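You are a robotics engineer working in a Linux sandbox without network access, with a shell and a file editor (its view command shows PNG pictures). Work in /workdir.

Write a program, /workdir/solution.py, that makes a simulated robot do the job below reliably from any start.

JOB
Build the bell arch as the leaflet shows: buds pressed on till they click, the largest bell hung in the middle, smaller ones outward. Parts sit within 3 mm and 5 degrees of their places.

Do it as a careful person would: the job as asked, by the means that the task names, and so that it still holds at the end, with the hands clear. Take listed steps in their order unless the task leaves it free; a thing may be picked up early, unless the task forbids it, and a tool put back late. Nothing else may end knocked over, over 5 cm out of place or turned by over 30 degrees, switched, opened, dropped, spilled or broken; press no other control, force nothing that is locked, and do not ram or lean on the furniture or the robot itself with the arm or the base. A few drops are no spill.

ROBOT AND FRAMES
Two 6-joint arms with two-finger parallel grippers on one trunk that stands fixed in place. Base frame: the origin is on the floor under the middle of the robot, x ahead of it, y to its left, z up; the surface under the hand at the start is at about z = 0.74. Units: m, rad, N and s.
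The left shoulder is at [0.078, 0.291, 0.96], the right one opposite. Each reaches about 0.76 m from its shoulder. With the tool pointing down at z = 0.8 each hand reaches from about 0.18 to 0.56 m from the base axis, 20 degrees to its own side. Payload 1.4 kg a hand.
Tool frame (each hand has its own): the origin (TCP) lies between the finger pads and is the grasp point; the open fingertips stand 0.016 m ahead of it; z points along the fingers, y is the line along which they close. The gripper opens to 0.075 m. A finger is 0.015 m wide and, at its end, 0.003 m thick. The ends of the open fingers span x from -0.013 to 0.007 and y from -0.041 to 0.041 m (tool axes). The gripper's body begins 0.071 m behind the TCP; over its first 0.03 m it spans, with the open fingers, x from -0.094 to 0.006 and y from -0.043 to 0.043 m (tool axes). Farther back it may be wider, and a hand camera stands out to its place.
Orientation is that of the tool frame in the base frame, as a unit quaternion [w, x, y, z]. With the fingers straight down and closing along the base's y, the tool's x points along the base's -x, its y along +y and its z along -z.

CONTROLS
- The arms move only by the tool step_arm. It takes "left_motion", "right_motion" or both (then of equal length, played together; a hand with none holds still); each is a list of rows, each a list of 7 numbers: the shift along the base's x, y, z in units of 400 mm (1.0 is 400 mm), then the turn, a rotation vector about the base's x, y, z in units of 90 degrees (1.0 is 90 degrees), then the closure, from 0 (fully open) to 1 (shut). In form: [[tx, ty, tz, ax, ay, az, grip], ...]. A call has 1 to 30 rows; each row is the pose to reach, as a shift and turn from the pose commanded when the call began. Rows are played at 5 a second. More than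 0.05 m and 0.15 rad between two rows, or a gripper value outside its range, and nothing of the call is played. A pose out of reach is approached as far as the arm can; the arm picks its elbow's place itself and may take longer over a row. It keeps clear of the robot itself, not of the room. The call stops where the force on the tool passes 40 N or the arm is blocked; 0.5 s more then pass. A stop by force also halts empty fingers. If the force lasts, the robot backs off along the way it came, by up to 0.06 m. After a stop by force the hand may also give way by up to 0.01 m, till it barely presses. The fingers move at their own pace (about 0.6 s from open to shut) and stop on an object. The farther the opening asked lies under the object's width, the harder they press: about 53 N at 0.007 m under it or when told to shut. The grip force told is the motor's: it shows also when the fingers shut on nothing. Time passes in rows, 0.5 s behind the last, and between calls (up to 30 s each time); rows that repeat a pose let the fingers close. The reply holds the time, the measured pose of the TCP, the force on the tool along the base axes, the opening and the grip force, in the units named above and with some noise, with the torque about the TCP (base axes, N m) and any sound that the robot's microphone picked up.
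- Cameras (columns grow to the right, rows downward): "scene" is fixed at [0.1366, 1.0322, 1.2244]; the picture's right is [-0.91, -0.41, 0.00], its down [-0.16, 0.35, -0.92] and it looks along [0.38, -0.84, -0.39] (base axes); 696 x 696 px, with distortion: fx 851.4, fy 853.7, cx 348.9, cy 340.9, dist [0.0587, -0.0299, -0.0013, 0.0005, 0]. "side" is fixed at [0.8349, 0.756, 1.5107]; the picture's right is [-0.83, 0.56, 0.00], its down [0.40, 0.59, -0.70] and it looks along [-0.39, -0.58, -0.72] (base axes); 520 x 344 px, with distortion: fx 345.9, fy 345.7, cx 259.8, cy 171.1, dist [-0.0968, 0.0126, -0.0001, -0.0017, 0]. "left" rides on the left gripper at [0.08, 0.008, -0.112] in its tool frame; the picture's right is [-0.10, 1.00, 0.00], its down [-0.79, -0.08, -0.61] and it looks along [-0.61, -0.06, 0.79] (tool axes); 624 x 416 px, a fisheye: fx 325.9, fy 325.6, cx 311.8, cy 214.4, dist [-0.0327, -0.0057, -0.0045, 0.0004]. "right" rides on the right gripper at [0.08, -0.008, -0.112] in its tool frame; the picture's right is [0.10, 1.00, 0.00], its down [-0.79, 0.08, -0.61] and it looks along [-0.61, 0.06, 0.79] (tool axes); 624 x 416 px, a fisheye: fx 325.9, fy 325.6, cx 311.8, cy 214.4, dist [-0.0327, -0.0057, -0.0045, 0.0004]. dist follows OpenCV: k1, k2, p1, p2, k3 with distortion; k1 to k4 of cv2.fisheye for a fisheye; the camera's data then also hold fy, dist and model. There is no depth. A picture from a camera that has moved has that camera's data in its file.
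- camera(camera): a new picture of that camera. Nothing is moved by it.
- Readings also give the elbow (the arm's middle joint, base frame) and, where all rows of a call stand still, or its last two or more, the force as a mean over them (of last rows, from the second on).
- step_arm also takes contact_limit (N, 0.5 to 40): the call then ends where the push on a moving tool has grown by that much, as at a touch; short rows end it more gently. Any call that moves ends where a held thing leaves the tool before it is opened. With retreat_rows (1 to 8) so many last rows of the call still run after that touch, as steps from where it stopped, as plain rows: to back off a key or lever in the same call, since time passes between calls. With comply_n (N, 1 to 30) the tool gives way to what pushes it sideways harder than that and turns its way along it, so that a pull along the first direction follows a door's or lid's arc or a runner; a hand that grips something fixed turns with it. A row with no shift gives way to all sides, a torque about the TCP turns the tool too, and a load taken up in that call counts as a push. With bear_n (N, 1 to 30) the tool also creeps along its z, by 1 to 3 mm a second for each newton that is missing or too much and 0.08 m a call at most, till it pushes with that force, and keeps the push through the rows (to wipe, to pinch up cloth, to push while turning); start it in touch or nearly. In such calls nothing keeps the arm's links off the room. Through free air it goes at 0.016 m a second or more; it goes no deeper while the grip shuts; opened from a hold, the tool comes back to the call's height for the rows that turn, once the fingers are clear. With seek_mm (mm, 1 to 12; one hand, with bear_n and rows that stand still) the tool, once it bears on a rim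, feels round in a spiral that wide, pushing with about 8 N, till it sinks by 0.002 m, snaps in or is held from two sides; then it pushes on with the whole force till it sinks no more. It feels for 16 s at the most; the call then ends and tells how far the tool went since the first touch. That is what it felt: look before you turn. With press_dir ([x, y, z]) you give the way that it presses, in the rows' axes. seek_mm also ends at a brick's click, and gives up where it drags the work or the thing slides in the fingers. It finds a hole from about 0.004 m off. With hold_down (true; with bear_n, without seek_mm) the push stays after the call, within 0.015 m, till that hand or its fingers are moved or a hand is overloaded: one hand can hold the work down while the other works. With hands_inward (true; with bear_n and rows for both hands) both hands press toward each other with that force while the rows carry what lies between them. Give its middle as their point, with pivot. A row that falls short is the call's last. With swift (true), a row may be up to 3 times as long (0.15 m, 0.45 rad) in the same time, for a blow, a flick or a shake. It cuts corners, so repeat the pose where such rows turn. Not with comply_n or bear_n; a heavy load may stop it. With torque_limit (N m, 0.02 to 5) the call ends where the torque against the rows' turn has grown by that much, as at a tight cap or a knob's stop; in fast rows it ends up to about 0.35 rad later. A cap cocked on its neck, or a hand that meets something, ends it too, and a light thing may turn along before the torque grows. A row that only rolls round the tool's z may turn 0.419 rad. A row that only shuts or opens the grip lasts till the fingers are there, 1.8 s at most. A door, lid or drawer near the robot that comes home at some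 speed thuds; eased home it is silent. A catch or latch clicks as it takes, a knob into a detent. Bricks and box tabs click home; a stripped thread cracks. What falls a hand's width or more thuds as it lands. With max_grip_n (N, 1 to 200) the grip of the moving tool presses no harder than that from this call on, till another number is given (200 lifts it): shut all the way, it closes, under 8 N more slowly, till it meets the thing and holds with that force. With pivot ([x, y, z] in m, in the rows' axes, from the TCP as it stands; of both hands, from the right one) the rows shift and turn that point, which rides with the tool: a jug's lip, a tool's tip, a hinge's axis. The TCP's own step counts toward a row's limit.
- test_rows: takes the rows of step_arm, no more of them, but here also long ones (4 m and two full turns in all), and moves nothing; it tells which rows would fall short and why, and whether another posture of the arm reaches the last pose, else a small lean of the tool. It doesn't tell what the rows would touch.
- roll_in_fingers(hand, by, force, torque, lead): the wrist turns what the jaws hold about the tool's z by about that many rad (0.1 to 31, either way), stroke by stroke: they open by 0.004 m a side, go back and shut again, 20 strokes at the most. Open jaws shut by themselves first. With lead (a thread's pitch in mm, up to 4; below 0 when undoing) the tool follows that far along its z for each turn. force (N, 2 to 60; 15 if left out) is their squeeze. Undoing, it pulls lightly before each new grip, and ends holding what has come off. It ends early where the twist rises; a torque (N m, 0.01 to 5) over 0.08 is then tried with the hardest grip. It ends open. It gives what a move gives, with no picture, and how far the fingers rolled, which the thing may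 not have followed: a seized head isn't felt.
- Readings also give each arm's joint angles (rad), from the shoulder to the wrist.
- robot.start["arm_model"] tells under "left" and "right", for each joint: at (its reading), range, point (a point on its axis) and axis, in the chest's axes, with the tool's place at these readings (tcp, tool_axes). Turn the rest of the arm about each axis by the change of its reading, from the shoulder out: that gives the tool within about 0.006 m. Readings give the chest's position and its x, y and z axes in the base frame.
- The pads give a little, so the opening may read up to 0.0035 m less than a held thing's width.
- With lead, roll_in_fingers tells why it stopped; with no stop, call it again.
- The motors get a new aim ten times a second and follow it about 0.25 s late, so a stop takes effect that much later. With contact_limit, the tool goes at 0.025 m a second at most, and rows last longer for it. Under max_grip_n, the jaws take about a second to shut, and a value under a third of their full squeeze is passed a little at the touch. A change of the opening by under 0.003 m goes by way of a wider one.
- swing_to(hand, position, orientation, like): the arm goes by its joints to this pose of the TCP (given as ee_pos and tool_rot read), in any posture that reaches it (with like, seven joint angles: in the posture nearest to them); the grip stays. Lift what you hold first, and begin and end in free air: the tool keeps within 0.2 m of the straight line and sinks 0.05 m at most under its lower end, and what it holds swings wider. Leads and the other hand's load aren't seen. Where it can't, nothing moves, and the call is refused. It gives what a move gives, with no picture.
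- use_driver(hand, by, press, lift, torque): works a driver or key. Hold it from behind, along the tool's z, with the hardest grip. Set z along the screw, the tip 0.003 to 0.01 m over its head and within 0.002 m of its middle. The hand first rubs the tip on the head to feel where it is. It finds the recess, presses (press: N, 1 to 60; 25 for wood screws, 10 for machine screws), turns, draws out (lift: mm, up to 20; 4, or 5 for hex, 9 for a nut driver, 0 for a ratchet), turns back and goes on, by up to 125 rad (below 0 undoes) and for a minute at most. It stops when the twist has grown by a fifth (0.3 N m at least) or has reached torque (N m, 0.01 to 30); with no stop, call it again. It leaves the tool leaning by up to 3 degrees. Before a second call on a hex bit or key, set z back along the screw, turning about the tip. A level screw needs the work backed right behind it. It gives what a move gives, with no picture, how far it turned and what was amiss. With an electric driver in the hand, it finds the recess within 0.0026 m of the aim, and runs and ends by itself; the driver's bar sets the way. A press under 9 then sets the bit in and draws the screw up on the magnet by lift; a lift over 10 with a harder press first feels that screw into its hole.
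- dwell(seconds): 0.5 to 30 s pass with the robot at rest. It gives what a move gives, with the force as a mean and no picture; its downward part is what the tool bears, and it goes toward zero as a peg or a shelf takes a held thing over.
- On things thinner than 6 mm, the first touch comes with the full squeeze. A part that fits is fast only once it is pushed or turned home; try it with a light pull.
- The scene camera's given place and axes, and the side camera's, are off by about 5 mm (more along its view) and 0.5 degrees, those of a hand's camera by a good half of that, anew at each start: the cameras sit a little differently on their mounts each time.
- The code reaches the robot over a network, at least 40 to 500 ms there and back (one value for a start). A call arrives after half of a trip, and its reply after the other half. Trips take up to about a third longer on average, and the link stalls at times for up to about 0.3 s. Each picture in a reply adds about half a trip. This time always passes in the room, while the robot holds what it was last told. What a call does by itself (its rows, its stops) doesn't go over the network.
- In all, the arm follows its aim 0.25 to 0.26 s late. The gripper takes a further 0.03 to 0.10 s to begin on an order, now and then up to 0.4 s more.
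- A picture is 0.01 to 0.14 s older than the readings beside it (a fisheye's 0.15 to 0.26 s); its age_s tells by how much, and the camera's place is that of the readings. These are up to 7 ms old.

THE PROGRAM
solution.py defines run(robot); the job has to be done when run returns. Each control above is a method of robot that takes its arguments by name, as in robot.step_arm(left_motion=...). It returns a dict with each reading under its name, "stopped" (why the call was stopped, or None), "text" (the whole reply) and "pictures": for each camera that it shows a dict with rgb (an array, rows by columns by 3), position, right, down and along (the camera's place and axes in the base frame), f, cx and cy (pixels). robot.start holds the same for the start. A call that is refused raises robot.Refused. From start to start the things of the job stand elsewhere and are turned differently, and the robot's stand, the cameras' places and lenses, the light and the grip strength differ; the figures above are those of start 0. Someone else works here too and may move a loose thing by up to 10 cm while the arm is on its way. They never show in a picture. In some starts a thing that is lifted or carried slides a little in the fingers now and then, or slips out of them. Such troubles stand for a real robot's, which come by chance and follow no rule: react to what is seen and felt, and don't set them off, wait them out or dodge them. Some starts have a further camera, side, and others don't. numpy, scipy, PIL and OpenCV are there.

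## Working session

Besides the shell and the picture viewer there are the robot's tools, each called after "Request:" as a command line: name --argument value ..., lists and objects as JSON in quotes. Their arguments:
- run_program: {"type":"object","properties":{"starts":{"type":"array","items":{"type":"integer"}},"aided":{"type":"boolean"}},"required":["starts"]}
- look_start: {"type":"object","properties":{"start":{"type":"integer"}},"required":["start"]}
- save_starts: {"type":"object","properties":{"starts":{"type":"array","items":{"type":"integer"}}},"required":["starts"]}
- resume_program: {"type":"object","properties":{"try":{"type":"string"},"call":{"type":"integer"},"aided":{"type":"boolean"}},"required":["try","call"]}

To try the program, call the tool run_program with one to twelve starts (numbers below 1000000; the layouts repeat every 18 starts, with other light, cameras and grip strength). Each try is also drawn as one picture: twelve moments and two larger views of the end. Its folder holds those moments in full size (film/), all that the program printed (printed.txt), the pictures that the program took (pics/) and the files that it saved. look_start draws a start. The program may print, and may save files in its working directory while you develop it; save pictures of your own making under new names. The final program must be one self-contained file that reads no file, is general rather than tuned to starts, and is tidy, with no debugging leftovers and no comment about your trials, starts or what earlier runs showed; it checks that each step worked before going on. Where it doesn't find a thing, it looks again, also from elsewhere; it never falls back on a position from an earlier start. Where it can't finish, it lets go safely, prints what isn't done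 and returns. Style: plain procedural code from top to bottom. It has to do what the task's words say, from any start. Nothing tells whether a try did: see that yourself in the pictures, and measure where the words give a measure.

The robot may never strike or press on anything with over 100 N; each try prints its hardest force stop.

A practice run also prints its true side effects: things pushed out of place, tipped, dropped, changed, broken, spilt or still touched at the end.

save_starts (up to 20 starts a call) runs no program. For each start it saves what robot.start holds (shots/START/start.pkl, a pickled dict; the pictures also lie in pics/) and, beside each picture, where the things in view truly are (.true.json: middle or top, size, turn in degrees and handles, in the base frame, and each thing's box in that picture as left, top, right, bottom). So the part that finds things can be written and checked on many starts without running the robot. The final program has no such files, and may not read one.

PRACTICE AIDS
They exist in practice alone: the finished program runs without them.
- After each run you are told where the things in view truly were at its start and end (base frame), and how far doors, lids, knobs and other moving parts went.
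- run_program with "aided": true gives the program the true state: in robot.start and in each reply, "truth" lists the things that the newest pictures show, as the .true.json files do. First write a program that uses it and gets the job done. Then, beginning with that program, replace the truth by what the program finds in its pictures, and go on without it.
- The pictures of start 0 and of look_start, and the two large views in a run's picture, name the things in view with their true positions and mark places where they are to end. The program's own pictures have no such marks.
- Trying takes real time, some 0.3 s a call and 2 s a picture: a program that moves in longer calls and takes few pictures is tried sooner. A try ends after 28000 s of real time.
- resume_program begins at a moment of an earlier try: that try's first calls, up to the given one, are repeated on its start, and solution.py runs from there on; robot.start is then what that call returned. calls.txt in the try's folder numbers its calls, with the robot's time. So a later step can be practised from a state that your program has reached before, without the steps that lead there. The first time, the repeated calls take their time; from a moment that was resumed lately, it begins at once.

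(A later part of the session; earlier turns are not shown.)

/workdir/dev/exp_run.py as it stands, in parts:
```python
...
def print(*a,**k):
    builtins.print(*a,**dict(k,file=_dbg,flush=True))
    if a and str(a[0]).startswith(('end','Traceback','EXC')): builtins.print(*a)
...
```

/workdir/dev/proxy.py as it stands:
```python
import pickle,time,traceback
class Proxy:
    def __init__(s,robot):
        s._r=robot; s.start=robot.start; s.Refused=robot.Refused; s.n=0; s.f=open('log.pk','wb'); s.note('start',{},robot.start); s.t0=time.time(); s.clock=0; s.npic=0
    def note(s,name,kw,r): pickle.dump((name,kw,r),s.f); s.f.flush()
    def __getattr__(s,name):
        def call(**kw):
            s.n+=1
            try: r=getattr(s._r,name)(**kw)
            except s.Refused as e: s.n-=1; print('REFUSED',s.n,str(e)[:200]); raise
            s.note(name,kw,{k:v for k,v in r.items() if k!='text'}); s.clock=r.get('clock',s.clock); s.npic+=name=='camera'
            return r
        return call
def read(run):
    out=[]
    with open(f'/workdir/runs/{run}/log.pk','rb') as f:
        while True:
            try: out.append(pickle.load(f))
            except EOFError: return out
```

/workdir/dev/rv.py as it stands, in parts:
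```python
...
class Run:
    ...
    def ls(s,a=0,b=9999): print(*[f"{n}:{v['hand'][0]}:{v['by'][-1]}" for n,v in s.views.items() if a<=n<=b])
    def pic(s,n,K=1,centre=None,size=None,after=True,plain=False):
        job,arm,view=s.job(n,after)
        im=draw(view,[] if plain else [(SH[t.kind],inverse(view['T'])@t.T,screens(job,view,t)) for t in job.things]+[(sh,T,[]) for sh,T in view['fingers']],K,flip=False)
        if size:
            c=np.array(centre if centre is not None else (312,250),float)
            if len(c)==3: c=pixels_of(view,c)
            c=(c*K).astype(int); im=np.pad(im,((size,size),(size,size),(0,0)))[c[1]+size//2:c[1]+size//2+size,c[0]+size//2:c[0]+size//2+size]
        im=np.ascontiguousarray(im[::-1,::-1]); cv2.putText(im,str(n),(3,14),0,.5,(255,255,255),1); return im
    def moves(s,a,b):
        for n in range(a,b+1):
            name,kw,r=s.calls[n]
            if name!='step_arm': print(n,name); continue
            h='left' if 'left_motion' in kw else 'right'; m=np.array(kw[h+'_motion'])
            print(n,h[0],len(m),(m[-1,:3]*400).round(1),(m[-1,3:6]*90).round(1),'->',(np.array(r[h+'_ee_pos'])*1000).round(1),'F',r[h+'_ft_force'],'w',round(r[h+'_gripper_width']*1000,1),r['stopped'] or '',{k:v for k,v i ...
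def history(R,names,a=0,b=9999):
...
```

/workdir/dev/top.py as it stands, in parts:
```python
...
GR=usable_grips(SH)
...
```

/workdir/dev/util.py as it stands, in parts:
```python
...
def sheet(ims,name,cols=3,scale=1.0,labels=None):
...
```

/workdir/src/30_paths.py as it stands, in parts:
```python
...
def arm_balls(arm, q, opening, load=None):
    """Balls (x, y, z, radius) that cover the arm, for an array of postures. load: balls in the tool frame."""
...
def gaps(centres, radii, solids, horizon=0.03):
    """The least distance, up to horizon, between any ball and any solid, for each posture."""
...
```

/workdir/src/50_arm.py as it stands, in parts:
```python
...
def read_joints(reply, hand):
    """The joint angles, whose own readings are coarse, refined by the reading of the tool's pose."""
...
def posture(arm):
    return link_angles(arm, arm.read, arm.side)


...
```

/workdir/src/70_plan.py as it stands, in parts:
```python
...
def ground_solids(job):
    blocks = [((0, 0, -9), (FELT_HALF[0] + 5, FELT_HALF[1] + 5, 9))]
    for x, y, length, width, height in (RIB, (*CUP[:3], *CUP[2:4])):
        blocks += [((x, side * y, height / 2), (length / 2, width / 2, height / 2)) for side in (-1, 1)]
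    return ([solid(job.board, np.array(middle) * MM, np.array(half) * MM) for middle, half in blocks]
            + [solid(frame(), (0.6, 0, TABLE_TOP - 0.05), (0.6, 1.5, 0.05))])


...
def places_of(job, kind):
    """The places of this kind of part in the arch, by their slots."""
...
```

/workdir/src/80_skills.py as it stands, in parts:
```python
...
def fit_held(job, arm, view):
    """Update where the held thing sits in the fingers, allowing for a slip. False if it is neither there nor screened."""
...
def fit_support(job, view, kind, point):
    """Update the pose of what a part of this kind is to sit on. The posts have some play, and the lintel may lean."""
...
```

```bash
cd /workdir/dev && python - <<'E'
from top import *
R0=Run('010_start0'); R0.ls(442,470); R0.moves(446,458); history(R0,['small'],430,470)
job,arm,view=R0.job(447 if 447 in R0.views else [n for n in R0.views if 442<n<456][-1])
for n in (452,454,455,456):
    if R0.calls[n][0]!='step_arm': continue
    arm.read=read_joints(R0.calls[n][2],'left'); c,r=arm_balls(arm,posture(arm)[None],0.048)
    g=[(gaps(c[:,[k]],r[[k]],[s])[0],k,i) for k in range(len(r)) for i,s in enumerate(ground_solids(job))]
    print(n,np.degrees(posture(arm)).round(),[(round(a*1000,1),k,i) for a,k,i in sorted(g)[:4]],len(r))
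R=Run('010_start13'); job,arm,view=R.job(131); job.grips=GR
print(fit_held(job,arm,view),arm.held.match,fit_support(job,view,'lintel',places_of(job,'lintel')[0].T[:3,3]))
sheet([R.pic(131,2,after=False),R0.pic([n for n in R0.views if 442<n<456][-1],2,after=False)],'a',2,0.75)
E
```

```text
442:r:put_in 445:l:take 447:l:take 460:l:do_move 462:l:set_down 468:l:set_down 470:l:take
446 l 7 [  3.9   8.3 -49.3] [-2.8  2.5 -0.8] -> [604.1 508.6 796.8] F [-10.3, -3.3, -0.4] w 48.2   
447 camera
448 l 1 [-2.  -0.7  1.5] [-0.1  0.3 -0. ] -> [597.9 506.6 790. ] F [-9.1, -3.9, -0.3] w 48.2   
449 l 4 [ 10.    0.1 -20. ] [-0.6 -3.3  3.5] -> [599.3 506.1 768.8] F [4.0, 0.8, 3.2] w 48.2   
450 l 3 [19.6  5.9 25.3] [ 1.2 -4.6  0.3] -> [632.5 516.1 807.3] F [-10.7, -2.9, 0.0] w 48.2   
451 l 4 [-22.2  -6.  -24.7] [-0.9  5.5 -1.9] -> [612.  509.8 770.6] F [8.9, 3.0, 0.8] w 48.2   
452 l 3 [12.6  3.  24.7] [ 0.3 -3.1  1.7] -> [620.3 512.4 797.2] F [-5.9, -1.2, -0.6] w 48.2   
453 l 1 [  1.2  -4.4 -12.3] [ 1.2  1.7 -0.1] -> [632.8 513.2 802.6] F [-6.3, -1.0, 0.8] w 48.2   
454 l 4 [-10.7  -2.1 -28.3] [-0.1  2.7 -1.7] -> [607.9 505.8 768.5] F [4.6, 2.1, 5.9] w 48.2   
455 l 3 [11.8  2.6 10.8] [ 0.3 -3.2  1.6] -> [614.2 507.6 771.2] F [-9.5, -2.8, 1.2] w 48.2   
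456 l 3 [ 0.9  0.3 -4.3] [ 0.1 -0.2 -0. ] -> [622.5 510.8 772. ] F [-5.5, -2.6, 1.0] w 48.2 stopped in row 3 (left hand): the force on the tool passed its limit at 40 N (the readings are from after the stop); the commanded pose is now the measured one {'stops so far': '1, the hardest at 40 N', 'stopped in row 3 (left hand)': 'the force on the tool passed its limit at 40 N (the readings are from after the stop); the commanded pose is now the measured one'} 
457 l 2 [-0. -0. -0.] [-0.  0. -0.] -> [621.4 510.4 774. ] F [-0.3, -0.3, 2.5] w 28.9  {'stops so far': '1, the hardest at 40 N'} {'max_grip_n': 20.0}
458 l 2 [-0. -0. -0.] [-0.  0. -0.] -> [624.3 511.6 776.2] F [-3.4, -1.2, 1.4] w 28.9  {'stops so far': '1, the hardest at 40 N'} {'max_grip_n': 20.0}
430 ass bell [633, 500, 748] -94.0 104 | 430 ass bell [435, 113, 918] 89.0 1 | 442 ass bell [459, 112, 907] 88.0 0 | 460 ass bell [619, 497, 768] -94.0 106 | 462 ass bell [335, 413, 783] -57.0 107 | 468 ass bell [342, 412, 766] -59.0 106 | 
452 [ 19.  75.  32.  51.   0. -30.] [(np.float64(30.0), 0, 0), (np.float64(30.0), 0, 1), (np.float64(30.0), 0, 2), (np.float64(30.0), 0, 3)] 65
454 [ 18.  80.  27.  56.   1. -30.] [(np.float64(3.8), 20, 5), (np.float64(5.4), 19, 5), (np.float64(10.1), 22, 5), (np.float64(12.4), 1, 5)] 65
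455 [ 18.  79.  29.  53.   1. -30.] [(np.float64(5.5), 20, 5), (np.float64(7.3), 19, 5), (np.float64(11.8), 22, 5), (np.float64(15.0), 1, 5)] 65
456 [ 18.  79.  29.  51.   1. -30.] [(np.float64(5.3), 20, 5), (np.float64(7.2), 19, 5), (np.float64(11.5), 22, 5), (np.float64(15.1), 21, 5)] 65
True 0.6332554086657842 False
```

View /workdir/tmp/a.png

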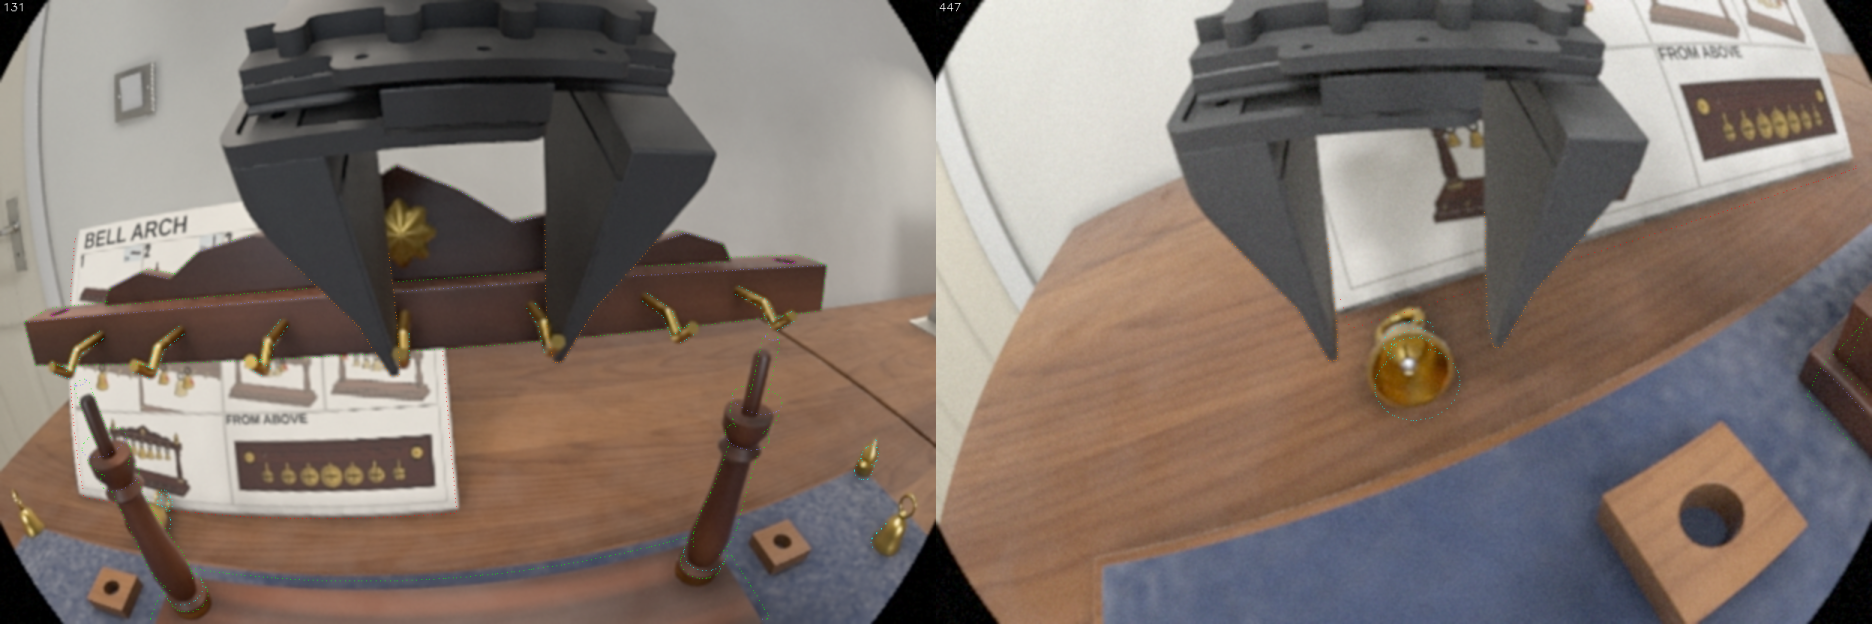

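```bash
cd /workdir && wc -l src/*.py && cat build.sh && cat dev/cfg.py && cat dev/exp_run.py
```

```text
[ctx5 13:20] skills/main rewritten (confirm, is_down, find_arch, set_upright/nudge_crest). run 009 = first run of these, aided
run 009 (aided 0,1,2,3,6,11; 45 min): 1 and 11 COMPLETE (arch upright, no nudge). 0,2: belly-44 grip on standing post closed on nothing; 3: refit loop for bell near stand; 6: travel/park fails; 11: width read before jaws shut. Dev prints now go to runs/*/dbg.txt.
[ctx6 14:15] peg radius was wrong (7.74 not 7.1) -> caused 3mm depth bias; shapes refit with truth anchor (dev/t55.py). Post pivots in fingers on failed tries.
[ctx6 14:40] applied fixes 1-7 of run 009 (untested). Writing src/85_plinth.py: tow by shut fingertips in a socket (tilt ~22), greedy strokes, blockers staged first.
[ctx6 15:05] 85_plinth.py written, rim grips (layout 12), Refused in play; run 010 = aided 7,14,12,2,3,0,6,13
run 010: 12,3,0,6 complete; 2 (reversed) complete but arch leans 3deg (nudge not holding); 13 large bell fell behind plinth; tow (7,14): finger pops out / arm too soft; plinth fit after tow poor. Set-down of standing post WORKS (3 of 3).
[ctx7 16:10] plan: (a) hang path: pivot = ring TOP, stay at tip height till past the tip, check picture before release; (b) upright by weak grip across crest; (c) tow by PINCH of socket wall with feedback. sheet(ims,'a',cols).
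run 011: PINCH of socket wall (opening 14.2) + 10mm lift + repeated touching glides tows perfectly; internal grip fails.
   152 src/10_geometry.py
    23 src/15_sizes.py
   179 src/20_shapes.py
   127 src/30_paths.py
   215 src/40_fit.py
   179 src/50_arm.py
   100 src/60_look.py
   264 src/65_find.py
   283 src/70_plan.py
    90 src/75_search.py
   417 src/80_skills.py
   142 src/85_plinth.py
    71 src/90_main.py
  2242 total
#!/bin/bash
cd /workdir; cat src/*.py $@ > solution.py; python -c "import ast;ast.parse(open('solution.py').read())" && wc -l solution.py
resume=('010_start14',69)
tows=[(-1,(-50,0,0),'pinch',0.01),(1,(-50,0,0),'in',0.01),(-1,(-50,0,0),'in',0.01),(1,(-30,0,0),'pinch',0.0)]


# dev harness: logs, state dumps, resume
import sys,copy,pickle,os,time,traceback; sys.path.insert(0,'/workdir/dev')
from proxy import Proxy
import builtins; _dbg=open('dbg.txt','w')
def print(*a,**k):
    builtins.print(*a,**dict(k,file=_dbg,flush=True))
    if a and str(a[0]).startswith(('end','Traceback','EXC')): builtins.print(*a)
np.set_printoptions(precision=1,suppress=True,linewidth=200)
CFG=dict(resume=None,stop=None); exec(open('/workdir/dev/cfg.py').read(),CFG)
_do_move,_prepare,_take_view,_run=do_move,prepare,take_view,run
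def _state(job): return copy.deepcopy({k:v for k,v in vars(job).items() if k not in('robot','shapes','grips')})
def do_move(job,move):
    pickle.dump(_state(job),open(f'state{job.robot.n}.pkl','wb')); g=move.grip
    print(f"#{job.robot.n} t{job.robot.clock:.0f} r{time.time()-job.robot.t0:.0f} {move.thing.kind} {'goal %d'%move.spot.slot if move.spot.goal else 'rest'} {move.hand} {g.name} {g.tilt} p{move.pitch} m{move.risk:.1f} from",(middle_of(move.thing)*1000).round(),flush=True)
    if CFG['stop']==move.thing.kind or job.robot.n>1150: raise RuntimeError('stop')
    return _do_move(job,move)
_tow,_lose,_set_upright=tow,lose,set_upright
def tow(job,slot,by):
    pickle.dump(_state(job),open(f'state{job.robot.n}.pkl','wb')); P=things_of(job,'plinth')[0].T
    print(f"#{job.robot.n} t{job.robot.clock:.0f} tow",slot,by*1000,'from',(P[:3,3]*1000).round(),round(yaw_of(P)/DEG),round(np.arccos(P[2,2])/DEG,1)); return _tow(job,slot,by)
def lose(job,thing):
    n=job.robot.n; r=_lose(job,thing); print(f'  LOSE #{n}-{job.robot.n}',thing.kind,(middle_of(thing)*1000).round(),r and (middle_of(things_of(job,thing.kind)[-1])*1000).round()); return r
def set_upright(job):
    pickle.dump(_state(job),open(f'state{job.robot.n}.pkl','wb')); print(f'#{job.robot.n} upright'); return _set_upright(job)
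def take_view(job,arm):
    job.robot.note('view',{'hand':arm.hand,'by':[f.name for f in traceback.extract_stack()[-4:-1]],'n':job.robot.n+1},_state(job))
    return _take_view(job,arm)
def prepare(robot):
    if not CFG['resume']:
        job=_prepare(robot); print('found',[(t.kind[:3],round(t.match*100)) for t in job.things],'missing',missing(job)); return job
    run_,n=CFG['resume']; robot.n=n
    return SimpleNamespace(robot=robot,shapes=make_shapes(),grips=usable_grips(make_shapes()),**pickle.load(open(f'/workdir/runs/{run_}/state{n}.pkl','rb')))
_left_to_do=left_to_do; _LEFT=[None]
def left_to_do(job):
    _LEFT[0]=_left_to_do(job); return _LEFT[0]
def run(robot):
    robot=Proxy(robot)
    try: _run(robot)
    except Exception: print('EXC',traceback.format_exc()[-600:])
    print('end',robot.n,robot.clock,round(time.time()-robot.t0),'left',_LEFT[0])
```

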